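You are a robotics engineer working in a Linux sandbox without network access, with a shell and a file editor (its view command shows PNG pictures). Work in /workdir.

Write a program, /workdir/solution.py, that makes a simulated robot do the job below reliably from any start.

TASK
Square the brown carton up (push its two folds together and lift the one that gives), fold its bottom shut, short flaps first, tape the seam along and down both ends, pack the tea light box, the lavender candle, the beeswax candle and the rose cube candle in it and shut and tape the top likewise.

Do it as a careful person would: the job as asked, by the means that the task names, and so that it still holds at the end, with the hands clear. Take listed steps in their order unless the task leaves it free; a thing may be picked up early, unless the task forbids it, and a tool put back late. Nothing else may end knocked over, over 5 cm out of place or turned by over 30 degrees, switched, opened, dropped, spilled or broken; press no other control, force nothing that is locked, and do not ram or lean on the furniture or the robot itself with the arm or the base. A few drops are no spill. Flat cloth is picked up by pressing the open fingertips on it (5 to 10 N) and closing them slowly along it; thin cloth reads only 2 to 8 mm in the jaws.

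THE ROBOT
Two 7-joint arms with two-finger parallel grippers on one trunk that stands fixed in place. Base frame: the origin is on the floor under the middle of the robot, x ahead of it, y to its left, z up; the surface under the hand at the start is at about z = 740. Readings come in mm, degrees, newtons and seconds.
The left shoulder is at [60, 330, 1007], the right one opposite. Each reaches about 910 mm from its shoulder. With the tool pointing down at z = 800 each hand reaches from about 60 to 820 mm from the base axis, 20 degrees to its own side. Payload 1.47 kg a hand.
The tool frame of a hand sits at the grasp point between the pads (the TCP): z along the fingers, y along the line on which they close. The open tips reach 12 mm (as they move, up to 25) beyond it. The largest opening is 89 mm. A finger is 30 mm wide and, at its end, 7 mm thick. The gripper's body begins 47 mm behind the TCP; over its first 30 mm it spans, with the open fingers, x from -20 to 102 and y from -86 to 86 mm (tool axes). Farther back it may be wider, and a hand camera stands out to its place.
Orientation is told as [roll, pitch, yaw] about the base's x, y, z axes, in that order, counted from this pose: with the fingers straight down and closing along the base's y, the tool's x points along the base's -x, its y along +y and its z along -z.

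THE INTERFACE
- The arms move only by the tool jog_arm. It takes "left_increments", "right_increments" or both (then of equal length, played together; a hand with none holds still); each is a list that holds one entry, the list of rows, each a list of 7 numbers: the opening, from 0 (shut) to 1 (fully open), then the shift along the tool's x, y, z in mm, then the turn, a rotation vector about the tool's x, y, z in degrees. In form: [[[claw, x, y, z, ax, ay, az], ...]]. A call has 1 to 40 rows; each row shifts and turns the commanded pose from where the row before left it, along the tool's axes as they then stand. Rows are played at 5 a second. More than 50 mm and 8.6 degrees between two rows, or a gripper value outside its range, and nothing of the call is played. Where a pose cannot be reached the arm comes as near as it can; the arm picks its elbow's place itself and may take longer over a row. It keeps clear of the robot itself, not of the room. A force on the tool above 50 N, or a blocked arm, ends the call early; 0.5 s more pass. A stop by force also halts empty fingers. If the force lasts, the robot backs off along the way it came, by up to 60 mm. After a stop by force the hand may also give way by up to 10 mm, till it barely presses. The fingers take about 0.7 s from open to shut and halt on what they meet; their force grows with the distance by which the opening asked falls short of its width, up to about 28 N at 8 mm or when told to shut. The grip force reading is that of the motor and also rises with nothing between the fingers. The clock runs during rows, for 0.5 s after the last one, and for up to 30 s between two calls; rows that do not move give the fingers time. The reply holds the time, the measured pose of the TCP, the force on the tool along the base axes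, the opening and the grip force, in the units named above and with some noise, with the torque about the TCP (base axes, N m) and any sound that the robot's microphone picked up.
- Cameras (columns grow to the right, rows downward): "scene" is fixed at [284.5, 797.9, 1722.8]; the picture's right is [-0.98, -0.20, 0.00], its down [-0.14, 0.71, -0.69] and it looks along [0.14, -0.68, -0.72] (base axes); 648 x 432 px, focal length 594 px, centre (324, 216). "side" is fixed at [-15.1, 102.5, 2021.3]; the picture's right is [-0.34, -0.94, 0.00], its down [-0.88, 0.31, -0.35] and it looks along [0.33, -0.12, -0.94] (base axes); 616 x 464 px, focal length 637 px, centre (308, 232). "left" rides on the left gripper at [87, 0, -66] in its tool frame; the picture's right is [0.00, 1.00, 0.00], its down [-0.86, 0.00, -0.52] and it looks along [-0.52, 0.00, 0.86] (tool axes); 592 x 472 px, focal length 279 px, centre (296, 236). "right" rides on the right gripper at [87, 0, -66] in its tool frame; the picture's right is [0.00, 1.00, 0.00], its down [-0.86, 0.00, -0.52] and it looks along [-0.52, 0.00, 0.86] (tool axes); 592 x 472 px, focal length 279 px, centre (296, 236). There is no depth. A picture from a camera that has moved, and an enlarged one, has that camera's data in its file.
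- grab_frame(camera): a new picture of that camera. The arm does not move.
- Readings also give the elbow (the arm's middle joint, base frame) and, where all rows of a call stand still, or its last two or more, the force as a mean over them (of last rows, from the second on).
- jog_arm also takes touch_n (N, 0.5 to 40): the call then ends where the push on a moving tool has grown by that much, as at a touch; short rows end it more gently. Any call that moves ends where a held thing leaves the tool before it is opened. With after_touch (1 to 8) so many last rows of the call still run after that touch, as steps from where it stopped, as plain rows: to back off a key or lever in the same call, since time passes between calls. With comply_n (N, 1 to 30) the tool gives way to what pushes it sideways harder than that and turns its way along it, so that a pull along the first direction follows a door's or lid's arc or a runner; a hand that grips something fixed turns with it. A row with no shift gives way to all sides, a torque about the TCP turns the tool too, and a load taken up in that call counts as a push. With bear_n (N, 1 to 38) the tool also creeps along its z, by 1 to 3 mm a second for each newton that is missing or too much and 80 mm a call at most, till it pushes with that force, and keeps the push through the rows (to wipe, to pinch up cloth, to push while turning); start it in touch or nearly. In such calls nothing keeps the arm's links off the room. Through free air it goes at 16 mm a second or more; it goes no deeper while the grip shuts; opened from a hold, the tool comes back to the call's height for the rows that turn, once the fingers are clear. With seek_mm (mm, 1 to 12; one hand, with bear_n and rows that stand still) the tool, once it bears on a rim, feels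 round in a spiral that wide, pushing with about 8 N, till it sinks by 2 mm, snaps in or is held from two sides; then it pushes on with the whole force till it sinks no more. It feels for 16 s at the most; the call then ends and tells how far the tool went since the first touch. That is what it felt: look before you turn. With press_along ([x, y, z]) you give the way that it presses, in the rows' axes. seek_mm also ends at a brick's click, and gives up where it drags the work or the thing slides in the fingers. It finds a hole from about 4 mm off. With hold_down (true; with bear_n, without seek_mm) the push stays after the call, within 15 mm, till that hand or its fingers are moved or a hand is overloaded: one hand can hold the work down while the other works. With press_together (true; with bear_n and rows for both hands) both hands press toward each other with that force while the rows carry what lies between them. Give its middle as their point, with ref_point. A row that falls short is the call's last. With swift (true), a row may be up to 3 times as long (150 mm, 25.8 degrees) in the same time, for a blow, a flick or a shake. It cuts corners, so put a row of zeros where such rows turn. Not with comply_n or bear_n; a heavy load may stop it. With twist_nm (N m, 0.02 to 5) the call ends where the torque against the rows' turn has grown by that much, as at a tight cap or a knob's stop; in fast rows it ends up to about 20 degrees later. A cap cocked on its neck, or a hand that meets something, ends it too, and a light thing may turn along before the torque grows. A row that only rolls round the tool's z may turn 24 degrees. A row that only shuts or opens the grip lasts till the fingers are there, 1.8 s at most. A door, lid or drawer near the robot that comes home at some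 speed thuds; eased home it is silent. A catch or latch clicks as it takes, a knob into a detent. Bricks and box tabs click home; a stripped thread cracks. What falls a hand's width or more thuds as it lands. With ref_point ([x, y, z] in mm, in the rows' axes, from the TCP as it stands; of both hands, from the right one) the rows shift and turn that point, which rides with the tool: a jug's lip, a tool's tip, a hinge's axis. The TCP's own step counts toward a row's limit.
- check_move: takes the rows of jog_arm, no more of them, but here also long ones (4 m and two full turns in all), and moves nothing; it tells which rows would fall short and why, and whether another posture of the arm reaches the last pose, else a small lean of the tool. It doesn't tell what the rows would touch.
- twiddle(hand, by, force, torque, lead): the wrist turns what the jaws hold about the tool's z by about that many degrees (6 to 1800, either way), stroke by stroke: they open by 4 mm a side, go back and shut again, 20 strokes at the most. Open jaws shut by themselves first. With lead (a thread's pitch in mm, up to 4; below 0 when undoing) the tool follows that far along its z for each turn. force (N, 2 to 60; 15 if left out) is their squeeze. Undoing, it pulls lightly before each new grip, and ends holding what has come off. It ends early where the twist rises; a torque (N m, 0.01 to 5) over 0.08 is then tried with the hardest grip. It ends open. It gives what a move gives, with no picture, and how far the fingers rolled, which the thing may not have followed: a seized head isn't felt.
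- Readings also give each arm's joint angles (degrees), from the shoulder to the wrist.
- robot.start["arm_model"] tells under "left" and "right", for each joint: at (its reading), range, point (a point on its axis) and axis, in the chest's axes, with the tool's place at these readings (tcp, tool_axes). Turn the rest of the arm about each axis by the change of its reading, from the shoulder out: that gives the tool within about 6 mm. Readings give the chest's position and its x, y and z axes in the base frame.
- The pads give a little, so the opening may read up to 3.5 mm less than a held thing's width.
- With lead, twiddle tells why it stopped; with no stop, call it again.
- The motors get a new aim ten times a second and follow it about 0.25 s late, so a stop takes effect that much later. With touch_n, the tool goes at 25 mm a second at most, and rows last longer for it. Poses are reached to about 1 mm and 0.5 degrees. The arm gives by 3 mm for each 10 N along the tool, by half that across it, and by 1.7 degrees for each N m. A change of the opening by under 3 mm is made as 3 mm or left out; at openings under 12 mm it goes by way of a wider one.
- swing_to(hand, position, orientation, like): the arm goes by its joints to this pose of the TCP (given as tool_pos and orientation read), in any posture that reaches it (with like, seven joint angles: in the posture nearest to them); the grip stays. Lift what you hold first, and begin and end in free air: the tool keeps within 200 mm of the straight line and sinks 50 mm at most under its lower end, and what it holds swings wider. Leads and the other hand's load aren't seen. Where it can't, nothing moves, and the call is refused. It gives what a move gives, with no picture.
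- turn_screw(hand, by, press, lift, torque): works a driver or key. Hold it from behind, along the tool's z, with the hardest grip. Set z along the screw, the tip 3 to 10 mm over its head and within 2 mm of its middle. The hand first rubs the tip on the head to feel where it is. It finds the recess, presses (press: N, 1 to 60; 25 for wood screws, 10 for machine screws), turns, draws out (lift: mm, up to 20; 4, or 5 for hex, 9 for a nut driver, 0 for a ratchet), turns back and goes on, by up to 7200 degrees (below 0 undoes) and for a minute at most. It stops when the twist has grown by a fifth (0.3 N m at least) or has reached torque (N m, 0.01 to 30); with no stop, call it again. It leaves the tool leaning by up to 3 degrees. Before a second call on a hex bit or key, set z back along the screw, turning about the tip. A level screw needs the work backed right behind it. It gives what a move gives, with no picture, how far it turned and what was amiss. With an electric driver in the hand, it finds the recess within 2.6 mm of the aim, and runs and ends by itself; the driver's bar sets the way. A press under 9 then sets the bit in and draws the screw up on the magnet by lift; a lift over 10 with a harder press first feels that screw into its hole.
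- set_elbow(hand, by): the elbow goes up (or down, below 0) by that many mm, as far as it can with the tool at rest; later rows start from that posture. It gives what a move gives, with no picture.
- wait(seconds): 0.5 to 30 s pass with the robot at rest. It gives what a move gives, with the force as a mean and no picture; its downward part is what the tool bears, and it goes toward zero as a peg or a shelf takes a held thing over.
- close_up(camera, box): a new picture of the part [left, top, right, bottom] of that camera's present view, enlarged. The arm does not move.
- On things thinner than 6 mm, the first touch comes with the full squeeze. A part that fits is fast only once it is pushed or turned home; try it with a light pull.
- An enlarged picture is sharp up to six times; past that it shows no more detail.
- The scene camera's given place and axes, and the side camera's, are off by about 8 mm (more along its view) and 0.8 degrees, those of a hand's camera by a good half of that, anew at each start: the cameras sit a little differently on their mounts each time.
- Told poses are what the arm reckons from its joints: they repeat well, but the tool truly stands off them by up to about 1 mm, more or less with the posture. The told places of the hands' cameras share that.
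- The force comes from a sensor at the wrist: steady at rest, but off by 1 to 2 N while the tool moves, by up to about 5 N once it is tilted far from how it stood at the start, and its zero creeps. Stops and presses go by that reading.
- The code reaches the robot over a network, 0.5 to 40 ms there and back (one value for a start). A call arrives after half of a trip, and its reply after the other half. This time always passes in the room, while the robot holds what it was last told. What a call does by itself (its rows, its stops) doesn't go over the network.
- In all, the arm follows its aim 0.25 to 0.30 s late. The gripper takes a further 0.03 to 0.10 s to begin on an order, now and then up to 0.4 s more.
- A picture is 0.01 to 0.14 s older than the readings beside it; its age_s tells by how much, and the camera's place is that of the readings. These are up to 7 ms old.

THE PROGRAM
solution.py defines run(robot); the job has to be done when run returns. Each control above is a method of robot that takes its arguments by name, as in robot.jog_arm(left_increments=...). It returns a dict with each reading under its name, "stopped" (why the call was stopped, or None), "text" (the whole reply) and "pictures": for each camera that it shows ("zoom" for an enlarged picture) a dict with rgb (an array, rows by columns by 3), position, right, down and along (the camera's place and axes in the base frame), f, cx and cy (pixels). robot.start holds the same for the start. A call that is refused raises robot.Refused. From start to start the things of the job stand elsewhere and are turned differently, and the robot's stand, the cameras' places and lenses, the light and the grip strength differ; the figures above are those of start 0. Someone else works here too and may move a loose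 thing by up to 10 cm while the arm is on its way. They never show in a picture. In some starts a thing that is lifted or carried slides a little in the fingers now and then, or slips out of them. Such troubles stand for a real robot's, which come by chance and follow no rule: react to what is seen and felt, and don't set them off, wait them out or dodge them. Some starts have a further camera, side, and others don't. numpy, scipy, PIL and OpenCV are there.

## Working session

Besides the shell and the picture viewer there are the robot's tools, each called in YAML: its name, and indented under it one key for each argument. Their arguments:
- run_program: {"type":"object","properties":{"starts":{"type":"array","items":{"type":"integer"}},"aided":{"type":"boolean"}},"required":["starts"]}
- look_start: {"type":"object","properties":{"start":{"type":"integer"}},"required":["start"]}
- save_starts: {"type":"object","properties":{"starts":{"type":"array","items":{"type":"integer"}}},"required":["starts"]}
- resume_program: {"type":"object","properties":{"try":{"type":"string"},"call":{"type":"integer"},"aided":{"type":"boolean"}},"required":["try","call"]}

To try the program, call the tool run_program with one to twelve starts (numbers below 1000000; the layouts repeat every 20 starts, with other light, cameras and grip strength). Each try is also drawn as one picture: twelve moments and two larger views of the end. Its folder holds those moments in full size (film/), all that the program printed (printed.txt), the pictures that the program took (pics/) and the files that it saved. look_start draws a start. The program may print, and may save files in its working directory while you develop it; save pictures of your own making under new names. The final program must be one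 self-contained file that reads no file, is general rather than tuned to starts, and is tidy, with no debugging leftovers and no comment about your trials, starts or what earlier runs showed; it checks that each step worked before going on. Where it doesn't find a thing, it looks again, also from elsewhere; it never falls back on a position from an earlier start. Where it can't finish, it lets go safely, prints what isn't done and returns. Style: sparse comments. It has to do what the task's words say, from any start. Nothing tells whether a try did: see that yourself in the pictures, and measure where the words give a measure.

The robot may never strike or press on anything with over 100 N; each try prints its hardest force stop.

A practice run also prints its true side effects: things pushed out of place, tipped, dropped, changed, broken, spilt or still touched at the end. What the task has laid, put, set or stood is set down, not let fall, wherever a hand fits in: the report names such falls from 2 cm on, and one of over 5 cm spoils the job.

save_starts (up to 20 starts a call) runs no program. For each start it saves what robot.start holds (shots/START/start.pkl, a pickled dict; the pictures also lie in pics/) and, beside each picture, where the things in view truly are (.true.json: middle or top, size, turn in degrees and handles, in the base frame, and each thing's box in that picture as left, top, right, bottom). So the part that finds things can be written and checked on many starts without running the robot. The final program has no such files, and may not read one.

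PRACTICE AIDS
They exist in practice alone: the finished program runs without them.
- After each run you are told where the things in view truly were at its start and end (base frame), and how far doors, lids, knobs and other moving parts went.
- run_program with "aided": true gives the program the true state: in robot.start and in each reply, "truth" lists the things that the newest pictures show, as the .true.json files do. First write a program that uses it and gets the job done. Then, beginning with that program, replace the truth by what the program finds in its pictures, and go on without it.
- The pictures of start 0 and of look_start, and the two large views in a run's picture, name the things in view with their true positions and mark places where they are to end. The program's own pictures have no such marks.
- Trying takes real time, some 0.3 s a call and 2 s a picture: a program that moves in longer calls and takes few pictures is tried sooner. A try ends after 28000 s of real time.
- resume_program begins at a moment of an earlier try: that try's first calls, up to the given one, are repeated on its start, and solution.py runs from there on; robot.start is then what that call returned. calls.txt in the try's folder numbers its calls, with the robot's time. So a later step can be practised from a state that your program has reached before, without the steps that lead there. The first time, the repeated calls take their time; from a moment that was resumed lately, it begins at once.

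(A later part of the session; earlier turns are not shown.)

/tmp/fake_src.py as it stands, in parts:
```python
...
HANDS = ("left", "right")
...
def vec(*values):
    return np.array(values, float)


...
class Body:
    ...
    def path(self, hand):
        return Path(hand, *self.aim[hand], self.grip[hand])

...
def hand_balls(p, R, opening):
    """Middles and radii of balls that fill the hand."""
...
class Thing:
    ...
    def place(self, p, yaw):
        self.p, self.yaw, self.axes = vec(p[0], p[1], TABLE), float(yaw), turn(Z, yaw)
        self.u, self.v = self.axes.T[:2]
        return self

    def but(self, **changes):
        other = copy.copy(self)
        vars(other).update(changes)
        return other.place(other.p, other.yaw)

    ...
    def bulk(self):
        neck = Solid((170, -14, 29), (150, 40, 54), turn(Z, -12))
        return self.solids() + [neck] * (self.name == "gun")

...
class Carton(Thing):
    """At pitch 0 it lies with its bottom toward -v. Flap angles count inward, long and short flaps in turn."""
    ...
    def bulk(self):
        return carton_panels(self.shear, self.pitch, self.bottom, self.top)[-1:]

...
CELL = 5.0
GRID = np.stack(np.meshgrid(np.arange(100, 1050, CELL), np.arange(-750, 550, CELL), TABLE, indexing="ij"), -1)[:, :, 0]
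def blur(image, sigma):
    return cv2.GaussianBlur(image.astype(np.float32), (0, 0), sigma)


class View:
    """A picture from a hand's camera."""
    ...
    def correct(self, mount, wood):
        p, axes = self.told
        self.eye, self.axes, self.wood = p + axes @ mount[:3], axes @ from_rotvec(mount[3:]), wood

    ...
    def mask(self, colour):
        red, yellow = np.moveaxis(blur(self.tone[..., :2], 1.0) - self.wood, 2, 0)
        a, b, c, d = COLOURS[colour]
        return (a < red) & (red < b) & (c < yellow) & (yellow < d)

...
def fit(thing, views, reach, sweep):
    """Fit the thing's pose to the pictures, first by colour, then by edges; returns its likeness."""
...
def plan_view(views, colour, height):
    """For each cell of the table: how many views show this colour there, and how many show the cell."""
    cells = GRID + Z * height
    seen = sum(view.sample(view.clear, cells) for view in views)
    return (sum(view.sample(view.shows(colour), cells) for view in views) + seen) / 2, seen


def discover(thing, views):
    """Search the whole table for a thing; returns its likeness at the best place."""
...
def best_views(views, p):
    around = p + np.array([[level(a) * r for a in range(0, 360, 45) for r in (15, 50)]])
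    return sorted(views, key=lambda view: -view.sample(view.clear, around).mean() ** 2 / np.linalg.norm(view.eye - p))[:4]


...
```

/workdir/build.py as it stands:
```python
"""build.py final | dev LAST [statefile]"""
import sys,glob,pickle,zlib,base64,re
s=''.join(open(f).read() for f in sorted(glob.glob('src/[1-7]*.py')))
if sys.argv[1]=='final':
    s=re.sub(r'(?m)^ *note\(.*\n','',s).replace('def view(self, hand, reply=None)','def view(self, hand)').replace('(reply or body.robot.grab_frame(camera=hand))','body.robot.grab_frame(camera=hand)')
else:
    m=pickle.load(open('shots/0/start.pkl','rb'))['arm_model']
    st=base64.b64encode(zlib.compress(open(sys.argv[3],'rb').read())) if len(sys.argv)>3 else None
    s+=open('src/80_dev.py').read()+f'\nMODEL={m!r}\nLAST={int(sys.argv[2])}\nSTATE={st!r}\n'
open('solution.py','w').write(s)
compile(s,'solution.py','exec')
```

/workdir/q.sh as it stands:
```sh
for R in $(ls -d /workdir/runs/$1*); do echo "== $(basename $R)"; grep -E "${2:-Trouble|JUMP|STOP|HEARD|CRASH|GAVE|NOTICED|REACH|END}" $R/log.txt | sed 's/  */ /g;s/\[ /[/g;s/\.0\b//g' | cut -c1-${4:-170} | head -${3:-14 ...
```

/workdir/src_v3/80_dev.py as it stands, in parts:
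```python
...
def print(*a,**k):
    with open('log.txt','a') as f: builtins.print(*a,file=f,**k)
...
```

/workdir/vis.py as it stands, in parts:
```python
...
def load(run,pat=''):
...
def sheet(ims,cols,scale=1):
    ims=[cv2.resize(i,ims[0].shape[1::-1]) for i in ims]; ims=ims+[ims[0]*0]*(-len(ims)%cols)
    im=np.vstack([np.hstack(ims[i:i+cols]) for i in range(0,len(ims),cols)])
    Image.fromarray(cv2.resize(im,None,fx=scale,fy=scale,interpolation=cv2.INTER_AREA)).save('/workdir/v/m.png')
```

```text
truly, at the end (base frame, mm): brown carton middle [530.0, -143.0, 792.0], turned -70.0 degrees; tea light box middle [451.0, -97.0, 765.0], turned 20.0 degrees; brown carton inside top [467.0, -165.0, 748.0], turned -70.0 degrees; lavender candle middle [498.0, -157.0, 763.0], turned 178.0 degrees; beeswax candle middle [436.0, -173.0, 761.0], turned -49.0 degrees; rose cube candle middle [483.0, -226.0, 765.0], turned -69.0 degrees; brown carton right top flap middle [489.0, -226.0, 839.0], turned to 90.7 degrees (shut 90.0, open 0.0); brown carton back top flap middle [436.0, -178.0, 843.0], turned to 90.4 degrees (shut 90.0, open 0.0); brown carton right wall middle [500.0, -257.0, 792.0], turned to 89.2 degrees (shut 90.0, open 0.0); brown carton front top flap middle [499.0, -154.0, 843.0], turned to 90.4 degrees (shut 90.0, open 0.0); brown carton back wall middle [405.0, -189.0, 792.0], turned to 90.8 degrees (shut 90.0, open 0.0); brown carton left top flap middle [447.0, -106.0, 839.0], turned to 90.9 degrees (shut 90.0, open 0.0); red tape gun middle [430.0, -479.0, 769.0], turned 5.0 degrees; brown carton back bottom flap middle [436.0, -178.0, 742.0], turned to 90.0 degrees (shut 90.0, open 0.0); brown carton front bottom flap middle [499.0, -154.0,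 742.0], turned to 90.0 degrees (shut 90.0, open 0.0); brown carton left wall middle [435.0, -75.0, 792.0], turned to 89.2 degrees (shut 90.0, open 0.0)
truly, parts that move: brown carton back wall turns from 90 (shut) to 0 (open) degrees: 178 at the start, 46.5 to 178 on the way, 90.8 at the end; brown carton back bottom flap turns from 90 (shut) to 0 (open) degrees: 0 at the start, 0 to 90.5 on the way, 90 at the end; brown carton left wall turns from 90 (shut) to 0 (open) degrees: 2 at the start, 2 to 133.5 on the way, 89.2 at the end; brown carton left bottom flap turns from 90 (shut) to 0 (open) degrees: 0 at the start, 0 to 149.8 on the way, 89.7 at the end; brown carton front bottom flap turns from 90 (shut) to 0 (open) degrees: 0 at the start, 0 to 90.5 on the way, 90 at the end; brown carton right wall turns from 90 (shut) to 0 (open) degrees: 2 at the start, 2 to 133.5 on the way, 89.2 at the end; brown carton right bottom flap turns from 90 (shut) to 0 (open) degrees: -0 at the start, -0 to 149.2 on the way, 89.7 at the end; brown carton back top flap turns from 90 (shut) to 0 (open) degrees: 0 at the start, -133.6 to 90.5 on the way, 90.4 at the end
The carton is packed and taped.

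start 1016: the program ran to its end; ended at 1162 s after 567 calls; force stops 0; side effects: none; picture: runs/060_start1016/film.png
truly, at the start (base frame, mm): brown carton middle [592.0, -140.0, 742.0], turned -52.0 degrees; tea light box middle [499.0, 59.0, 758.0], turned 40.0 degrees; brown carton inside top [556.0, -167.0, 808.0], turned -52.0 degrees; lavender candle middle [340.0, 12.0, 760.0], turned 0.0 degrees; beeswax candle middle [715.0, -6.0, 757.0], turned -37.0 degrees; rose cube candle middle [669.0, 80.0, 758.0], turned 126.0 degrees; brown carton back bottom flap middle [605.0, -294.0, 750.0], turned to 0.0 degrees (shut 90.0, open 0.0); brown carton right bottom flap middle [626.0, -316.0, 744.0], turned to -0.0 degrees (shut 90.0, open 0.0); brown carton back wall middle [671.0, -243.0, 750.0], turned to 178.0 degrees (shut 90.0, open 0.0); brown carton front bottom flap middle [525.0, -191.0, 742.0], turned to 0.0 degrees (shut 90.0, open 0.0); brown carton right wall middle [689.0, -267.0, 744.0], turned to 2.0 degrees (shut 90.0, open 0.0); brown carton left bottom flap middle [510.0, -165.0, 748.0], turned to 0.0 degrees (shut 90.0, open 0.0); brown carton left wall middle [573.0, -116.0, 748.0], turned to 2.0 degrees (shut 90.0, open 0.0); brown carton back top flap middle [737.0, -192.0, 750.0], turned to 0.0 degrees (shut 90.0, open 0.0); brown carton front top flap middle [658.0, -89.0, 742.0], turned to 0.0 degrees (shut 90.0, open 0.0); brown carton left top flap middle [636.0, -67.0, 748.0], turned to 0.0 degrees (shut 90.0, open 0.0)
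truly, at the end (base frame, mm): brown carton middle [578.0, -101.0, 792.0], turned -70.0 degrees; tea light box middle [499.0, -59.0, 765.0], turned -160.0 degrees; brown carton inside top [515.0, -124.0, 748.0], turned -70.0 degrees; lavender candle middle [545.0, -116.0, 763.0], turned 20.0 degrees; beeswax candle middle [483.0, -132.0, 761.0], turned -16.0 degrees; rose cube candle middle [530.0, -185.0, 765.0], turned 110.0 degrees; brown carton right top flap middle [537.0, -185.0, 839.0], turned to 90.6 degrees (shut 90.0, open 0.0); brown carton back top flap middle [484.0, -138.0, 843.0], turned to 90.4 degrees (shut 90.0, open 0.0); brown carton right wall middle [549.0, -216.0, 792.0], turned to 89.1 degrees (shut 90.0, open 0.0); brown carton front top flap middle [547.0, -113.0, 843.0], turned to 90.4 degrees (shut 90.0, open 0.0); brown carton back wall middle [453.0, -149.0, 792.0], turned to 90.9 degrees (shut 90.0, open 0.0); brown carton left top flap middle [494.0, -65.0, 839.0], turned to 90.7 degrees (shut 90.0, open 0.0); brown carton back bottom flap middle [484.0, -138.0, 742.0], turned to 90.0 degrees (shut 90.0, open 0.0); brown carton front bottom flap middle [547.0, -113.0, 742.0], turned to 90.0 degrees (shut 90.0, open 0.0); brown carton left wall middle [482.0, -35.0, 792.0], turned to 89.1 degrees (shut 90.0, open 0.0); brown carton left bottom flap middle [494.0, -65.0, 745.0], turned to 89.7 degrees (shut 90.0, open 0.0)
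truly, parts that move: brown carton back bottom flap turns from 90 (shut) to 0 (open) degrees: 0 at the start, 0 to 90.5 on the way, 90 at the end; brown carton right bottom flap turns from 90 (shut) to 0 (open) degrees: -0 at the start, -0 to 149.3 on the way, 89.7 at the end; brown carton back wall turns from 90 (shut) to 0 (open) degrees: 178 at the start, 47.1 to 178 on the way, 90.9 at the end; brown carton front bottom flap turns from 90 (shut) to 0 (open) degrees: 0 at the start, 0 to 90.5 on the way, 90 at the end; brown carton right wall turns from 90 (shut) to 0 (open) degrees: 2 at the start, 2 to 132.9 on the way, 89.1 at the end; brown carton left bottom flap turns from 90 (shut) to 0 (open) degrees: 0 at the start, 0 to 150.3 on the way, 89.7 at the end; brown carton left wall turns from 90 (shut) to 0 (open) degrees: 2 at the start, 2 to 132.9 on the way, 89.1 at the end; brown carton back top flap turns from 90 (shut) to 0 (open) degrees: 0 at the start, -132.9 to 90.5 on the way, 90.4 at the end
Trouble: out of the arms' reach
The carton is packed and taped.

start 1017: the program ran to its end; ended at 1086 s after 598 calls; force stops 0; side effects: none; picture: runs/060_start1017/film.png
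truly, at the start (base frame, mm): brown carton middle [385.0, 28.0, 742.0], turned -102.0 degrees; tea light box middle [573.0, -32.0, 758.0], turned 152.0 degrees; brown carton inside top [341.0, 38.0, 808.0], turned -102.0 degrees; lavender candle middle [260.0, 151.0, 760.0], turned 150.0 degrees; beeswax candle middle [258.0, 250.0, 757.0], turned -64.0 degrees; rose cube candle middle [572.0, 156.0, 758.0], turned -141.0 degrees; brown carton back top flap middle [439.0, -117.0, 750.0], turned to 0.0 degrees (shut 90.0, open 0.0); brown carton front top flap middle [467.0, 10.0, 742.0], turned to 0.0 degrees (shut 90.0, open 0.0); brown carton back wall middle [357.0, -99.0, 750.0], turned to 178.0 degrees (shut 90.0, open 0.0); brown carton left top flap middle [469.0, 41.0, 748.0], turned to 0.0 degrees (shut 90.0, open 0.0); brown carton left wall middle [391.0, 58.0, 748.0], turned to 2.0 degrees (shut 90.0, open 0.0); brown carton back bottom flap middle [275.0, -81.0, 750.0], turned to 0.0 degrees (shut 90.0, open 0.0); brown carton front bottom flap middle [303.0, 46.0, 742.0], turned to 0.0 degrees (shut 90.0, open 0.0); brown carton left bottom flap middle [313.0, 74.0, 748.0], turned to 0.0 degrees (shut 90.0, open 0.0); red tape gun middle [387.0, -297.0, 769.0], turned -7.0 degrees; carton leaflet middle [752.0, -117.0, 873.0], turned -85.0 degrees
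truly, at the end (base frame, mm): brown carton middle [527.0, -72.0, 792.0], turned -70.0 degrees; tea light box middle [448.0, -26.0, 765.0], turned -161.0 degrees; brown carton inside top [464.0, -95.0, 748.0], turned -70.0 degrees; lavender candle middle [493.0, -87.0, 764.0], turned 81.0 degrees; beeswax candle middle [435.0, -102.0, 761.0], turned -104.0 degrees; rose cube candle middle [580.0, 160.0, 758.0], turned -139.0 degrees; brown carton right top flap middle [496.0, -186.0, 872.0], turned to -0.0 degrees (shut 90.0, open 0.0); red tape gun middle [536.0, -329.0, 769.0], turned -7.0 degrees; brown carton right wall middle [496.0, -186.0, 792.0], turned to 89.8 degrees (shut 90.0, open 0.0); brown carton back top flap middle [370.0, -129.0, 849.0], turned to -79.3 degrees (shut 90.0, open 0.0); brown wax sponge middle [468.0, -461.0, 747.0], turned 0.0 degrees; brown carton back wall middle [401.0, -118.0, 792.0], turned to 90.2 degrees (shut 90.0, open 0.0); brown carton front top flap middle [557.0, -61.0, 852.0], turned to -73.9 degrees (shut 90.0, open 0.0); brown carton right bottom flap middle [485.0, -155.0, 746.0], turned to 90.0 degrees (shut 90.0, open 0.0); yellow wax sponge middle [310.0, -461.0, 747.0], turned 0.0 degrees; brown carton left top flap middle [431.0, -4.0, 872.0], turned to -0.1 degrees (shut 90.0, open 0.0)
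truly, parts that move: brown carton back top flap turns from 90 (shut) to 0 (open) degrees: 0 at the start, -132.9 to 2.8 on the way, -79.3 at the end; brown carton front top flap turns from 90 (shut) to 0 (open) degrees: 0 at the start, -124.5 to 1.7 on the way, -73.9 at the end; brown carton back wall turns from 90 (shut) to 0 (open) degrees: 178 at the start, 45.6 to 178 on the way, 90.2 at the end; brown carton left top flap turns from 90 (shut) to 0 (open) degrees: 0 at the start, -0.1 to 0 on the way, -0.1 at the end; brown carton left wall turns from 90 (shut) to 0 (open) degrees: 2 at the start, 2 to 134.4 on the way, 89.8 at the end; brown carton back bottom flap turns from 90 (shut) to 0 (open) degrees: 0 at the start, 0 to 90.5 on the way, 90.3 at the end; brown carton front bottom flap turns from 90 (shut) to 0 (open) degrees: 0 at the start, 0 to 90.5 on the way, 90.3 at the end; brown carton left bottom flap turns from 90 (shut) to 0 (open) degrees: 0 at the start, 0 to 150.1 on the way, 90 at the end
Trouble: the rose is not between the fingers
Trouble: the carton is not found
Trouble: the carton is not where it was
Trouble: the carton is not found
Trouble: out of the arms' reach
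Trouble: the carton is not found
Not done: pack the rose; fold the top's short flaps; fold the top's long flaps; tape the top; put the tape gun back

start 1018: the program ran to its end; ended at 1193 s after 621 calls; force stops 0; side effects: none; picture: runs/060_start1018/film.png
truly, at the start (base frame, mm): brown carton middle [313.0, -204.0, 742.0], turned -75.0 degrees; tea light box middle [323.0, -23.0, 758.0], turned -76.0 degrees; brown carton inside top [270.0, -215.0, 808.0], turned -75.0 degrees; lavender candle middle [212.0, -22.0, 760.0], turned -160.0 degrees; beeswax candle middle [447.0, 12.0, 757.0], turned 116.0 degrees; rose cube candle middle [542.0, -34.0, 758.0], turned 132.0 degrees; red tape gun middle [430.0, -481.0, 769.0], turned 9.0 degrees; brown carton back top flap middle [428.0, -308.0, 750.0], turned to 0.0 degrees (shut 90.0, open 0.0); brown carton right wall middle [354.0, -358.0, 744.0], turned to 2.0 degrees (shut 90.0, open 0.0); brown carton back wall middle [347.0, -329.0, 750.0], turned to 178.0 degrees (shut 90.0, open 0.0); brown carton right bottom flap middle [277.0, -379.0, 744.0], turned to -0.0 degrees (shut 90.0, open 0.0); brown carton back bottom flap middle [265.0, -351.0, 750.0], turned to 0.0 degrees (shut 90.0, open 0.0); brown wax sponge middle [468.0, -661.0, 747.0], turned 0.0 degrees; brown carton front top flap middle [394.0, -182.0, 742.0], turned to 0.0 degrees (shut 90.0, open 0.0); brown carton left top flap middle [383.0, -154.0, 748.0], turned to 0.0 degrees (shut 90.0, open 0.0); yellow wax sponge middle [310.0, -661.0, 747.0], turned 0.0 degrees
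truly, at the end (base frame, mm): brown carton middle [528.0, -126.0, 792.0], turned -71.0 degrees; tea light box middle [449.0, -84.0, 765.0], turned 19.0 degrees; brown carton inside top [465.0, -148.0, 748.0], turned -71.0 degrees; lavender candle middle [496.0, -140.0, 764.0], turned -140.0 degrees; beeswax candle middle [431.0, -155.0, 761.0], turned 168.0 degrees; rose cube candle middle [482.0, -208.0, 765.0], turned 110.0 degrees; brown carton right top flap middle [486.0, -209.0, 839.0], turned to 90.6 degrees (shut 90.0, open 0.0); brown carton back top flap middle [434.0, -161.0, 843.0], turned to 90.4 degrees (shut 90.0, open 0.0); brown carton right wall middle [497.0, -240.0, 792.0], turned to 88.9 degrees (shut 90.0, open 0.0); brown carton front top flap middle [497.0, -137.0, 843.0], turned to 90.4 degrees (shut 90.0, open 0.0); brown carton back wall middle [403.0, -172.0, 792.0], turned to 91.1 degrees (shut 90.0, open 0.0); red tape gun middle [430.0, -483.0, 769.0], turned 9.0 degrees; brown carton left top flap middle [445.0, -89.0, 839.0], turned to 90.8 degrees (shut 90.0, open 0.0); brown carton back bottom flap middle [434.0, -161.0, 742.0], turned to 90.0 degrees (shut 90.0, open 0.0); room door lever middle [813.0, 312.0, 1021.0], turned to -0.0 degrees (shut 0.0, open 40.0); brown carton front bottom flap middle [497.0, -137.0, 742.0], turned to 90.0 degrees (shut 90.0, open 0.0)
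truly, parts that move: brown carton back top flap turns from 90 (shut) to 0 (open) degrees: 0 at the start, -130.7 to 90.5 on the way, 90.4 at the end; brown carton right wall turns from 90 (shut) to 0 (open) degrees: 2 at the start, 2 to 131.9 on the way, 88.9 at the end; brown carton back wall turns from 90 (shut) to 0 (open) degrees: 178 at the start, 48.1 to 178 on the way, 91.1 at the end; brown carton right bottom flap turns from 90 (shut) to 0 (open) degrees: -0 at the start, -0 to 148.7 on the way, 89.7 at the end; brown carton back bottom flap turns from 90 (shut) to 0 (open) degrees: 0 at the start, 0 to 90.5 on the way, 90 at the end; brown carton front top flap turns from 90 (shut) to 0 (open) degrees: 0 at the start, -124.5 to 90.4 on the way, 90.4 at the end; brown carton left top flap turns from 90 (shut) to 0 (open) degrees: 0 at the start, 0 to 146.6 on the way, 90.8 at the end; brown carton left wall turns from 90 (shut) to 0 (open) degrees: 2 at the start, 2 to 131.9 on the way, 88.9 at the end
Trouble: stopped in row 9 (left hand): the arm was blocked (arm near the robot's body); the commanded pose is now the measured one
The carton is packed and taped.

start 1019: the program ran to its end; ended at 1180 s after 603 calls; force stops 0; side effects: none; picture: runs/060_start1019/film.png
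truly, at the start (base frame, mm): brown carton middle [365.0, -33.0, 742.0], turned -95.0 degrees; tea light box middle [575.0, 173.0, 758.0], turned -15.0 degrees; brown carton inside top [320.0, -29.0, 808.0], turned -95.0 degrees; lavender candle middle [340.0, 121.0, 760.0], turned -101.0 degrees; beeswax candle middle [451.0, 120.0, 757.0], turned 93.0 degrees; rose cube candle middle [538.0, -102.0, 758.0], turned -143.0 degrees; brown carton back top flap middle [436.0, -170.0, 750.0], turned to 0.0 degrees (shut 90.0, open 0.0); brown carton right top flap middle [430.0, -199.0, 744.0], turned to -0.0 degrees (shut 90.0, open 0.0); brown carton back wall middle [353.0, -162.0, 750.0], turned to 178.0 degrees (shut 90.0, open 0.0); brown carton front top flap middle [448.0, -40.0, 742.0], turned to 0.0 degrees (shut 90.0, open 0.0); brown carton left top flap middle [447.0, -10.0, 748.0], turned to 0.0 degrees (shut 90.0, open 0.0); brown carton right wall middle [350.0, -192.0, 744.0], turned to 2.0 degrees (shut 90.0, open 0.0); brown carton left wall middle [367.0, -3.0, 748.0], turned to 2.0 degrees (shut 90.0, open 0.0); brown carton back bottom flap middle [269.0, -154.0, 750.0], turned to 0.0 degrees (shut 90.0, open 0.0); brown carton right bottom flap middle [271.0, -185.0, 744.0], turned to -0.0 degrees (shut 90.0, open 0.0); brown carton front bottom flap middle [281.0, -25.0, 742.0], turned to 0.0 degrees (shut 90.0, open 0.0)
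truly, at the end (base frame, mm): brown carton middle [536.0, -93.0, 792.0], turned -70.0 degrees; tea light box middle [504.0, -178.0, 765.0], turned 20.0 degrees; brown carton inside top [473.0, -115.0, 748.0], turned -70.0 degrees; lavender candle middle [502.0, -104.0, 763.0], turned -168.0 degrees; beeswax candle middle [444.0, -132.0, 761.0], turned 109.0 degrees; rose cube candle middle [448.0, -60.0, 765.0], turned 20.0 degrees; brown carton right top flap middle [495.0, -176.0, 839.0], turned to 90.6 degrees (shut 90.0, open 0.0); red tape gun middle [444.0, -385.0, 769.0], turned -4.0 degrees; brown carton right wall middle [506.0, -207.0, 792.0], turned to 89.0 degrees (shut 90.0, open 0.0); brown carton back top flap middle [442.0, -128.0, 843.0], turned to 90.4 degrees (shut 90.0, open 0.0); brown carton front top flap middle [505.0, -104.0, 843.0], turned to 90.4 degrees (shut 90.0, open 0.0); brown carton back wall middle [411.0, -140.0, 792.0], turned to 91.0 degrees (shut 90.0, open 0.0); brown carton left top flap middle [452.0, -56.0, 839.0], turned to 90.7 degrees (shut 90.0, open 0.0); brown wax sponge middle [518.0, -511.0, 747.0], turned 0.0 degrees; brown carton back bottom flap middle [442.0, -128.0, 742.0], turned to 90.0 degrees (shut 90.0, open 0.0); yellow wax sponge middle [360.0, -511.0, 747.0], turned 0.0 degrees
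truly, parts that move: brown carton back top flap turns from 90 (shut) to 0 (open) degrees: 0 at the start, -133.9 to 90.5 on the way, 90.4 at the end; brown carton right top flap turns from 90 (shut) to 0 (open) degrees: -0 at the start, -0 to 146 on the way, 90.6 at the end; brown carton back wall turns from 90 (shut) to 0 (open) degrees: 178 at the start, 46.2 to 178 on the way, 91 at the end; brown carton front top flap turns from 90 (shut) to 0 (open) degrees: 0 at the start, -120.8 to 90.4 on the way, 90.4 at the end; brown carton left top flap turns from 90 (shut) to 0 (open) degrees: 0 at the start, -1.1 to 146.5 on the way, 90.7 at the end; brown carton right wall turns from 90 (shut) to 0 (open) degrees: 2 at the start, 2 to 133.8 on the way, 89 at the end; brown carton left wall turns from 90 (shut) to 0 (open) degrees: 2 at the start, 2 to 133.8 on the way, 89 at the end; brown carton back bottom flap turns from 90 (shut) to 0 (open) degrees: 0 at the start, 0 to 90.4 on the way, 90 at the end
The carton is packed and taped.
```

```bash
cd /workdir && cp solution.py old/final_060.py; ls runs/060_start1017/pics | grep png | tail -48 | tr '\n' ' '; cat mont.py; python3 mont.py 4 0.55 $(ls runs/060_start1017/pics/*.png | tail -16)
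```

```text
562_left.png 563_right.png 565_left.png 566_right.png 568_left.png 569_right.png 571_left.png 572_right.png 574_left.png 575_right.png 577_left.png 578_right.png 580_left.png 581_right.png 583_left.png 584_right.png 592_left.png 593_right.png 595_left.png 596_right.png 598_left.png 599_right.png 602_left.png 603_right.png 605_left.png 606_right.png 608_left.png 609_right.png 611_left.png 612_right.png 614_left.png 615_right.png 624_left.png 625_right.png 627_left.png 628_right.png 630_left.png 631_right.png 633_left.png 634_right.png 636_left.png 637_right.png 639_left.png 640_right.png 642_left.png 643_right.png 645_left.png 647_right.png import sys
import os
if os.path.exists("/workdir/v/m.png"): os.remove("/workdir/v/m.png")
from PIL import Image, ImageDraw
def mont(files,out,cols=3,scale=1.0):
    ims=[Image.open(f).convert('RGB') for f in files]
    w=max(i.size[0] for i in ims);h=max(i.size[1] for i in ims)
    rows=(len(ims)+cols-1)//cols
    M=Image.new('RGB',(w*min(cols,len(ims)),h*rows))
    for i,(im,f) in enumerate(zip(ims,files)):
        M.paste(im,((i%cols)*w,(i//cols)*h))
    if scale!=1: M=M.resize((int(M.size[0]*scale),int(M.size[1]*scale)),Image.LANCZOS)
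    d=ImageDraw.Draw(M)
    for i,f in enumerate(files):
        x,y=(i%cols)*w*scale,(i//cols)*h*scale
        t=f.split('/')[-1][:-4]
        d.rectangle([x,y,x+6*len(t)+4,y+12],fill=(0,0,0)); d.text((x+2,y),t,fill=(255,255,0))
    M.save(out)
if __name__=='__main__':
    mont(sys.argv[3:],'v/m.png',int(sys.argv[1]),float(sys.argv[2]))
```

View /workdir/v/m.png

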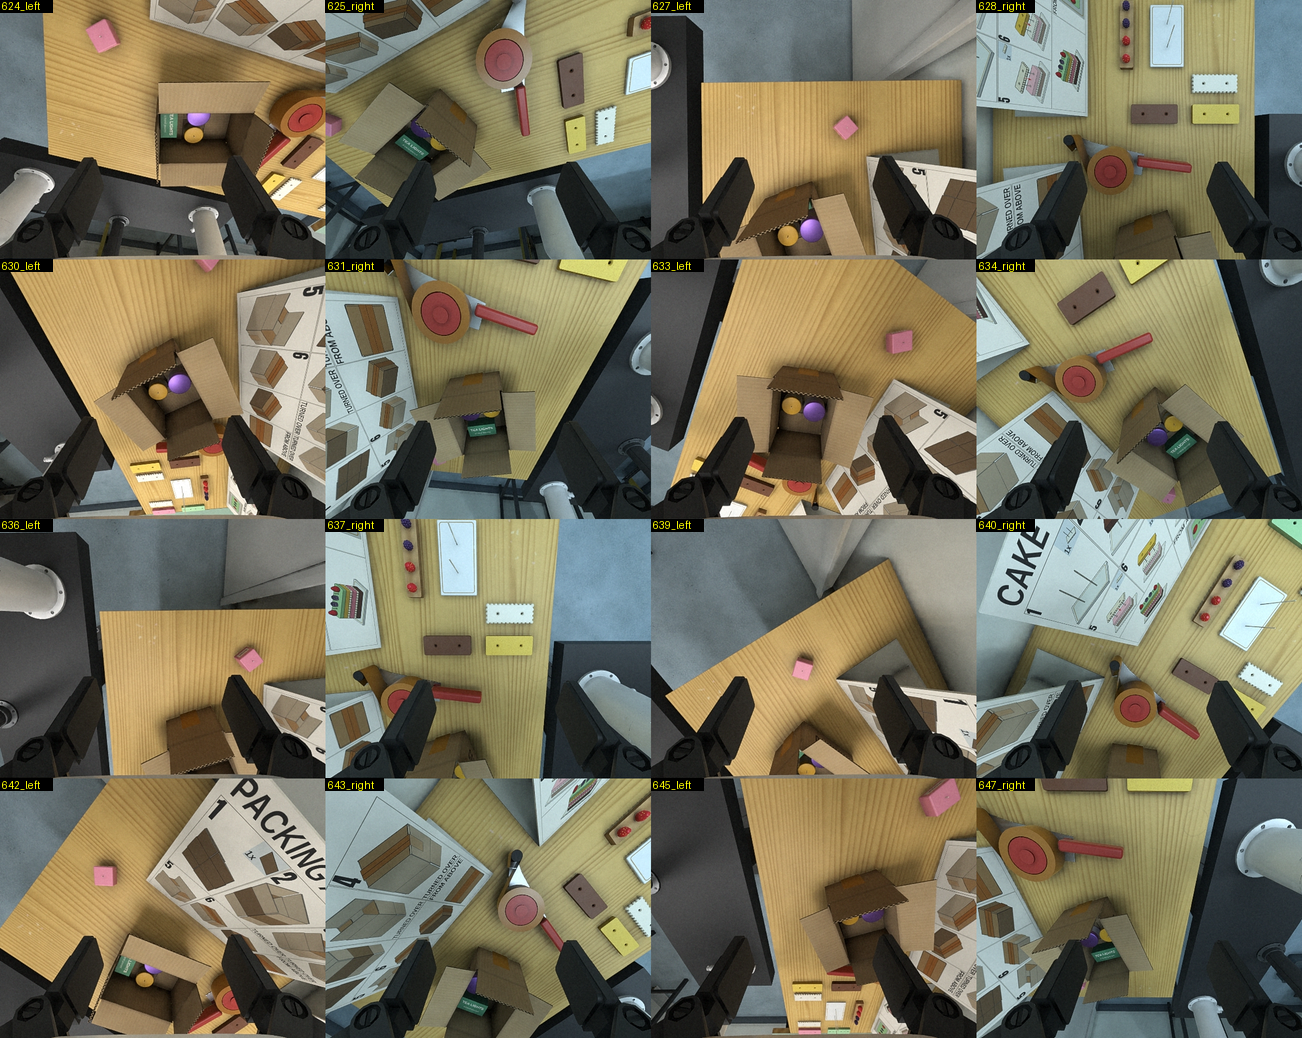

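```bash
cd /workdir && python3 build.py dev 99
```

```text
(no output)
```

run_program:
  starts: [1017,1012,1018]
  aided: true

```text
start 1017: the program ran to its end; ended at 1195 s after 599 calls; force stops 0; side effects: none; picture: runs/061_start1017/film.png
truly, at the start (base frame, mm): brown carton middle [385.0, 28.0, 742.0], turned -102.0 degrees; tea light box middle [573.0, -32.0, 758.0], turned 152.0 degrees; brown carton inside top [341.0, 38.0, 808.0], turned -102.0 degrees; lavender candle middle [260.0, 151.0, 760.0], turned 150.0 degrees; beeswax candle middle [258.0, 250.0, 757.0], turned -64.0 degrees; rose cube candle middle [572.0, 156.0, 758.0], turned -141.0 degrees; brown carton back top flap middle [439.0, -117.0, 750.0], turned to 0.0 degrees (shut 90.0, open 0.0); brown carton front top flap middle [467.0, 10.0, 742.0], turned to 0.0 degrees (shut 90.0, open 0.0); brown carton back wall middle [357.0, -99.0, 750.0], turned to 178.0 degrees (shut 90.0, open 0.0); brown carton left top flap middle [469.0, 41.0, 748.0], turned to 0.0 degrees (shut 90.0, open 0.0); brown carton left wall middle [391.0, 58.0, 748.0], turned to 2.0 degrees (shut 90.0, open 0.0); brown carton back bottom flap middle [275.0, -81.0, 750.0], turned to 0.0 degrees (shut 90.0, open 0.0); brown carton front bottom flap middle [303.0, 46.0, 742.0], turned to 0.0 degrees (shut 90.0, open 0.0); brown carton left bottom flap middle [313.0, 74.0, 748.0], turned to 0.0 degrees (shut 90.0, open 0.0); red tape gun middle [387.0, -297.0, 769.0], turned -7.0 degrees; carton leaflet middle [752.0, -117.0, 873.0], turned -85.0 degrees
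truly, at the end (base frame, mm): brown carton middle [530.0, -72.0, 792.0], turned -70.0 degrees; tea light box middle [453.0, -30.0, 765.0], turned -161.0 degrees; brown carton inside top [467.0, -95.0, 748.0], turned -70.0 degrees; lavender candle middle [495.0, -87.0, 763.0], turned 80.0 degrees; beeswax candle middle [436.0, -102.0, 761.0], turned -104.0 degrees; rose cube candle middle [484.0, -156.0, 765.0], turned -160.0 degrees; brown carton right top flap middle [488.0, -156.0, 839.0], turned to 90.5 degrees (shut 90.0, open 0.0); red tape gun middle [387.0, -293.0, 769.0], turned -6.0 degrees; brown carton right wall middle [499.0, -187.0, 792.0], turned to 89.0 degrees (shut 90.0, open 0.0); brown carton back top flap middle [436.0, -108.0, 843.0], turned to 90.4 degrees (shut 90.0, open 0.0); brown carton front top flap middle [498.0, -84.0, 843.0], turned to 90.4 degrees (shut 90.0, open 0.0); brown wax sponge middle [468.0, -461.0, 747.0], turned 0.0 degrees; brown carton back wall middle [404.0, -119.0, 792.0], turned to 91.0 degrees (shut 90.0, open 0.0); yellow wax sponge middle [310.0, -461.0, 747.0], turned 0.0 degrees; brown carton left top flap middle [446.0, -36.0, 839.0], turned to 90.7 degrees (shut 90.0, open 0.0); brown carton back bottom flap middle [436.0, -108.0, 742.0], turned to 90.0 degrees (shut 90.0, open 0.0)
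truly, parts that move: brown carton back top flap turns from 90 (shut) to 0 (open) degrees: 0 at the start, -133.5 to 90.5 on the way, 90.4 at the end; brown carton front top flap turns from 90 (shut) to 0 (open) degrees: 0 at the start, -122.9 to 90.4 on the way, 90.4 at the end; brown carton back wall turns from 90 (shut) to 0 (open) degrees: 178 at the start, 45 to 178 on the way, 91 at the end; brown carton left top flap turns from 90 (shut) to 0 (open) degrees: 0 at the start, 0 to 146.6 on the way, 90.7 at the end; brown carton left wall turns from 90 (shut) to 0 (open) degrees: 2 at the start, 2 to 135 on the way, 89 at the end; brown carton back bottom flap turns from 90 (shut) to 0 (open) degrees: 0 at the start, 0 to 90.4 on the way, 90 at the end; brown carton front bottom flap turns from 90 (shut) to 0 (open) degrees: 0 at the start, 0 to 90.5 on the way, 90 at the end; brown carton left bottom flap turns from 90 (shut) to 0 (open) degrees: 0 at the start, 0 to 150 on the way, 89.7 at the end

start 1012: the program ran to its end; ended at 1124 s after 563 calls; force stops 0; side effects: none; picture: runs/061_start1012/film.png
truly, at the start (base frame, mm): brown carton middle [423.0, -54.0, 742.0], turned -72.0 degrees; tea light box middle [394.0, 127.0, 758.0], turned -94.0 degrees; brown carton inside top [380.0, -68.0, 808.0], turned -72.0 degrees; lavender candle middle [264.0, 124.0, 760.0], turned -158.0 degrees; beeswax candle middle [597.0, 126.0, 757.0], turned -44.0 degrees; rose cube candle middle [610.0, -4.0, 758.0], turned 154.0 degrees; brown carton back bottom flap middle [384.0, -204.0, 750.0], turned to 0.0 degrees (shut 90.0, open 0.0); brown carton back wall middle [463.0, -177.0, 750.0], turned to 178.0 degrees (shut 90.0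, open 0.0); brown carton back top flap middle [543.0, -151.0, 750.0], turned to 0.0 degrees (shut 90.0, open 0.0); brown carton front bottom flap middle [343.0, -80.0, 742.0], turned to 0.0 degrees (shut 90.0, open 0.0); brown carton left bottom flap middle [337.0, -51.0, 748.0], turned to 0.0 degrees (shut 90.0, open 0.0); brown carton left wall middle [413.0, -25.0, 748.0], turned to 2.0 degrees (shut 90.0, open 0.0); red tape gun middle [511.0, -390.0, 769.0], turned -2.0 degrees; brown carton front top flap middle [502.0, -28.0, 742.0], turned to 0.0 degrees (shut 90.0, open 0.0); brown carton left top flap middle [489.0, 0.0, 748.0], turned to 0.0 degrees (shut 90.0, open 0.0); carton leaflet middle [805.0, -239.0, 873.0], turned -84.0 degrees
truly, at the end (base frame, mm): brown carton middle [550.0, -104.0, 792.0], turned -71.0 degrees; tea light box middle [518.0, -189.0, 765.0], turned -161.0 degrees; brown carton inside top [487.0, -126.0, 748.0], turned -71.0 degrees; lavender candle middle [517.0, -114.0, 763.0], turned 158.0 degrees; beeswax candle middle [459.0, -143.0, 761.0], turned -27.0 degrees; rose cube candle middle [462.0, -71.0, 765.0], turned -161.0 degrees; brown carton right top flap middle [508.0, -186.0, 838.0], turned to 91.4 degrees (shut 90.0, open 0.0); brown carton right wall middle [519.0, -218.0, 792.0], turned to 89.7 degrees (shut 90.0, open 0.0); brown carton back top flap middle [456.0, -137.0, 843.0], turned to 90.4 degrees (shut 90.0, open 0.0); red tape gun middle [512.0, -391.0, 769.0], turned -3.0 degrees; brown carton front top flap middle [519.0, -115.0, 843.0], turned to 90.5 degrees (shut 90.0, open 0.0); brown carton back wall middle [424.0, -148.0, 792.0], turned to 90.3 degrees (shut 90.0, open 0.0); brown carton left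 top flap middle [466.0, -66.0, 838.0], turned to 91.4 degrees (shut 90.0, open 0.0); brown carton back bottom flap middle [456.0, -137.0, 742.0], turned to 90.0 degrees (shut 90.0, open 0.0); brown carton front bottom flap middle [519.0, -115.0, 742.0], turned to 90.0 degrees (shut 90.0, open 0.0); brown wax sponge middle [518.0, -561.0, 747.0], turned 0.0 degrees
truly, parts that move: brown carton back bottom flap turns from 90 (shut) to 0 (open) degrees: 0 at the start, 0 to 90.4 on the way, 90 at the end; brown carton back wall turns from 90 (shut) to 0 (open) degrees: 178 at the start, 46.5 to 178 on the way, 90.3 at the end; brown carton back top flap turns from 90 (shut) to 0 (open) degrees: 0 at the start, -132.3 to 90.5 on the way, 90.4 at the end; brown carton front bottom flap turns from 90 (shut) to 0 (open) degrees: 0 at the start, 0 to 90.4 on the way, 90 at the end; brown carton left bottom flap turns from 90 (shut) to 0 (open) degrees: 0 at the start, 0 to 148.8 on the way, 89.7 at the end; brown carton left wall turns from 90 (shut) to 0 (open) degrees: 2 at the start, 2 to 133.5 on the way, 89.7 at the end; brown carton front top flap turns from 90 (shut) to 0 (open) degrees: 0 at the start, -123.6 to 90.5 on the way, 90.5 at the end; brown carton left top flap turns from 90 (shut) to 0 (open) degrees: 0 at the start, 0 to 146.5 on the way, 91.4 at the end

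start 1018: the program ran to its end; ended at 1235 s after 643 calls; force stops 0; side effects: none; picture: runs/061_start1018/film.png
truly, at the start (base frame, mm): brown carton middle [313.0, -204.0, 742.0], turned -75.0 degrees; tea light box middle [323.0, -23.0, 758.0], turned -76.0 degrees; brown carton inside top [270.0, -215.0, 808.0], turned -75.0 degrees; lavender candle middle [212.0, -22.0, 760.0], turned -160.0 degrees; beeswax candle middle [447.0, 12.0, 757.0], turned 116.0 degrees; rose cube candle middle [542.0, -34.0, 758.0], turned 132.0 degrees; red tape gun middle [430.0, -481.0, 769.0], turned 9.0 degrees; brown carton back top flap middle [428.0, -308.0, 750.0], turned to 0.0 degrees (shut 90.0, open 0.0); brown carton right wall middle [354.0, -358.0, 744.0], turned to 2.0 degrees (shut 90.0, open 0.0); brown carton back wall middle [347.0, -329.0, 750.0], turned to 178.0 degrees (shut 90.0, open 0.0); brown carton right bottom flap middle [277.0, -379.0, 744.0], turned to -0.0 degrees (shut 90.0, open 0.0); brown carton back bottom flap middle [265.0, -351.0, 750.0], turned to 0.0 degrees (shut 90.0, open 0.0); brown wax sponge middle [468.0, -661.0, 747.0], turned 0.0 degrees; brown carton front top flap middle [394.0, -182.0, 742.0], turned to 0.0 degrees (shut 90.0, open 0.0); brown carton left top flap middle [383.0, -154.0, 748.0], turned to 0.0 degrees (shut 90.0, open 0.0); yellow wax sponge middle [310.0, -661.0, 747.0], turned 0.0 degrees
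truly, at the end (base frame, mm): brown carton middle [528.0, -125.0, 792.0], turned -71.0 degrees; tea light box middle [449.0, -80.0, 765.0], turned 20.0 degrees; brown carton inside top [466.0, -147.0, 748.0], turned -71.0 degrees; lavender candle middle [496.0, -139.0, 764.0], turned -141.0 degrees; beeswax candle middle [433.0, -155.0, 761.0], turned 167.0 degrees; rose cube candle middle [483.0, -207.0, 765.0], turned 110.0 degrees; brown carton right top flap middle [487.0, -207.0, 839.0], turned to 90.5 degrees (shut 90.0, open 0.0); brown carton right wall middle [498.0, -239.0, 792.0], turned to 89.5 degrees (shut 90.0, open 0.0); brown carton back top flap middle [434.0, -159.0, 843.0], turned to 90.4 degrees (shut 90.0, open 0.0); brown carton front top flap middle [497.0, -136.0, 843.0], turned to 90.4 degrees (shut 90.0, open 0.0); brown carton back wall middle [403.0, -170.0, 792.0], turned to 90.5 degrees (shut 90.0, open 0.0); red tape gun middle [430.0, -483.0, 769.0], turned 9.0 degrees; brown carton left top flap middle [445.0, -87.0, 839.0], turned to 90.6 degrees (shut 90.0, open 0.0); brown carton back bottom flap middle [434.0, -159.0, 742.0], turned to 90.0 degrees (shut 90.0, open 0.0); room door lever middle [813.0, 312.0, 1021.0], turned to -0.0 degrees (shut 0.0, open 40.0); brown carton front bottom flap middle [497.0, -136.0, 742.0], turned to 90.0 degrees (shut 90.0, open 0.0)
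truly, parts that move: brown carton back top flap turns from 90 (shut) to 0 (open) degrees: 0 at the start, -132 to 90.4 on the way, 90.4 at the end; brown carton right wall turns from 90 (shut) to 0 (open) degrees: 2 at the start, 2 to 133.4 on the way, 89.5 at the end; brown carton back wall turns from 90 (shut) to 0 (open) degrees: 178 at the start, 46.6 to 178 on the way, 90.5 at the end; brown carton right bottom flap turns from 90 (shut) to 0 (open) degrees: -0 at the start, -0 to 148.9 on the way, 89.7 at the end; brown carton back bottom flap turns from 90 (shut) to 0 (open) degrees: 0 at the start, 0 to 90.5 on the way, 90 at the end; brown carton front top flap turns from 90 (shut) to 0 (open) degrees: 0 at the start, -124.2 to 90.4 on the way, 90.4 at the end; brown carton left top flap turns from 90 (shut) to 0 (open) degrees: 0 at the start, 0 to 146.6 on the way, 90.6 at the end; brown carton left wall turns from 90 (shut) to 0 (open) degrees: 2 at the start, 2 to 133.4 on the way, 89.5 at the end
```

```bash
cd /workdir && sh q.sh 061 "Trouble|JUMP|STOP|SHORT|HEARD|NOTICED|CRASH|REACH|found" 10 190; python3 - <<'EOF'
import glob,re,numpy as np
out=[]
for f in sorted(glob.glob('/workdir/runs/05[5-8]*/log.txt')+glob.glob('/workdir/runs/061*/log.txt')):
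    s=[float(x) for x in re.findall(r'see carton (\S+)',open(f).read())]
    if s: out.append((min(s),np.median(s),f.split('/')[-2]))
print([(a,round(float(b),2),c) for a,b,c in sorted(out)[:14]])
EOF
grep "see carton" runs/061_start1017/log.txt | awk '{printf "%s:%s ",$1,$4}'
```

```text
== 061_start1012
 52 !!JUMP tea 64 [394, 127, 758]->[458, 128, 758] yaw -94->-99 fresh=True call 24 dist [110, 537, 60, 537] ['shift_good', 'convey', 'grasp', 'push', 'drive']
 53 !!JUMP tea 31 [458, 128, 758]->[489, 128, 758] yaw -99->-98 fresh=True call 25 dist [88, 533, 88, 533] ['clear_away', 'shift_good', 'convey', 'grasp', 'touch_down']
Trouble: the tea is not between the fingers
 82 found carton [81.] err [0.4 -0. ] 0.2
 82 found gun [75.8] err [-0.4 -2.4] 0
 82 found tea [86.4] err [-0.1 -0.6] 0.5
 82 found rose [89.1] err [-0.4 -0.3] -0.2
 82 found lavender [65.3] err [0.2 -0.5] 0
 82 found beeswax [82.8] err [-0.4 -0.3] 0
== 061_start1017
 495 STOP jog_arm stopped in row 7 (left hand): the held thing left the tool; the commanded pose is now the measured one
1066 STOP jog_arm stopped in row 5 (left hand): the held thing left the tool; the commanded pose is now the measured one
== 061_start1018
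 24 found beeswax [41.5] err [-0.8 -1.5] 0
 316 STOP jog_arm stopped in row 7 (left hand): the arm was blocked (arm near the robot's body); the commanded pose is now the measured on
Trouble: stopped in row 7 (left hand): the arm was blocked (arm near the robot's body); the commanded pose is now the measured one
 340 found carton [76.3] err [0.9 -1.2] -0.2
 340 found gun [79.] err [-1.4 -1.1] -0.2 stale
 340 found tea [85.1] err [-1. 0.9] -0.5
 340 found rose [64.] err [-0.4 0.7] -0.2
 340 found lavender [63.5] err [-2.4 -0.6] 0
 340 found beeswax [56.7] err [-3.2 -1. ] 0
 552 STOP jog_arm stopped in row 6 (left hand): the held thing left the tool; the commanded pose is now the measured one
[(0.41, 0.78, '055_start53'), (0.42, 0.73, '055_start55'), (0.62, 0.78, '056_start45'), (0.62, 0.79, '057_start70'), (0.64, 0.75, '056_start46'), (0.64, 0.76, '058_start64'), (0.64, 0.8, '057_start74'), (0.65, 0.8, '057_start57'), (0.66, 0.76, '058_start61'), (0.66, 0.77, '061_start1017'), (0.67, 0.75, '056_start41'), (0.67, 0.75, '058_start69'), (0.67, 0.8, '058_start66'), (0.67, 0.8, '056_start43')]
123:0.85 211:0.81 264:0.81 288:0.66 300:0.67 330:0.77 343:0.76 378:0.75 391:0.76 418:0.77 459:0.89 586:0.85 603:0.82 631:0.79 641:0.80 670:0.78 684:0.76 713:0.76 900:0.67 934:0.72 950:0.71 986:0.67 1029:0.82 1155:0.82 
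```

```bash
cd /workdir && cat runs/060_start1017/pics/624_left.json | head -c 600; echo; cat >> vis.py <<'EOF'
import json
def raw(run,a,b,mount=None,wood=None):
    """views from the pictures of a final run"""
    V=[]; C=np.array([(0,1,0),(-.857,0,-.515),(-.515,0,.857)]).T
    for f in sorted(glob.glob(f'/workdir/runs/{run}/pics/*.png')):
        n,h=os.path.basename(f)[:-4].split('_')
        if not a<=int(n)<=b or h not in HANDS: continue
        j=json.load(open(f[:-4]+'.json')); rgb=np.array(Image.open(f).convert('RGB'))
        A=np.column_stack([j[k] for k in('right','down','along')]); R=A@C.T; p=vec(*j['position'])-R@vec(87,0,-66)
        v=View(h,dict(j,rgb=rgb),hand_balls(p,R,89)); v.rgb,v.name,v.pose=rgb,n,(p,R)
        if mount: v.correct(mount[h],wood[h])
        V.append(v)
    return V
EOF
cat > t2.py <<'EOF'
from vis import *
st=pickle.load(open('runs/061_start1017/state10.pkl','rb')); print(st['wood'],st['box']['top'],st['box']['p'],st['box']['yaw'])
V=raw('060_start1017',624,647,st['mount'],st['wood'])
box=Carton((0,0),0).but(**st['box']).place((464,-95),-71)
for W in (V[:8],V):
    b=box.but(); print(discover(b,W),b.p,b.yaw)
    near=best_views(W,box.p); b=box.but(); print([v.name for v in near],fit(b,near,24,12),b.p,b.yaw)
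    core=box.bulk()[0]; votes,seen=plan_view(W,'carton',core.middle[2]+.8*core.half[2]); heat=blur(votes/(seen+.5),.6*core.half[:2].min()/CELL)
    peaks=np.argwhere((heat==ndimage.maximum_filter(heat,15))&(heat>max(.15,.5*heat.max()))); print([(GRID[tuple(p)][:2],round(float(heat[tuple(p)]),2)) for p in peaks])
ims=[]
for v in V[:8]:
    im=v.rgb.copy(); im[v.mask('carton')]=(0,0,255); ims.append(im)
ims.append(cv2.cvtColor((255*votes/(seen+.5)).clip(0,255).astype(np.uint8)[::-1,::-1],cv2.COLOR_GRAY2RGB))
sheet(ims,3,.6)
EOF
python3 t2.py
```

```text
{"position": [621.5, 54.3, 1115.7], "right": [0.3411, -0.94, -0.001], "down": [-0.8023, -0.2916, 0.5209], "along": [-0.49, -0.1768, -0.8536], "f": 279.3, "cx": 296.0, "cy": 236.0, "age_s": 0.049}
{'left': array([0. , 0.5], dtype=float32), 'right': array([-0.1,  0.4], dtype=float32)} (-68, 0, -76, 0) [464.2 -95.7 740. ] -70.25
0.3086421274681649 [ 476.1 -101.3  740. ] -133.0
['630', '624', '633', '625'] 0.46817568988749014 [464.8 -95.3 740. ] -70.5
[(array([ 490., -135.]), 0.56)]
0.3086421274681649 [ 476.1 -101.3  740. ] -133.0
['630', '624', '633', '625'] 0.46817568988749014 [464.8 -95.3 740. ] -70.5
[(array([ 485., -135.]), 0.57)]
```

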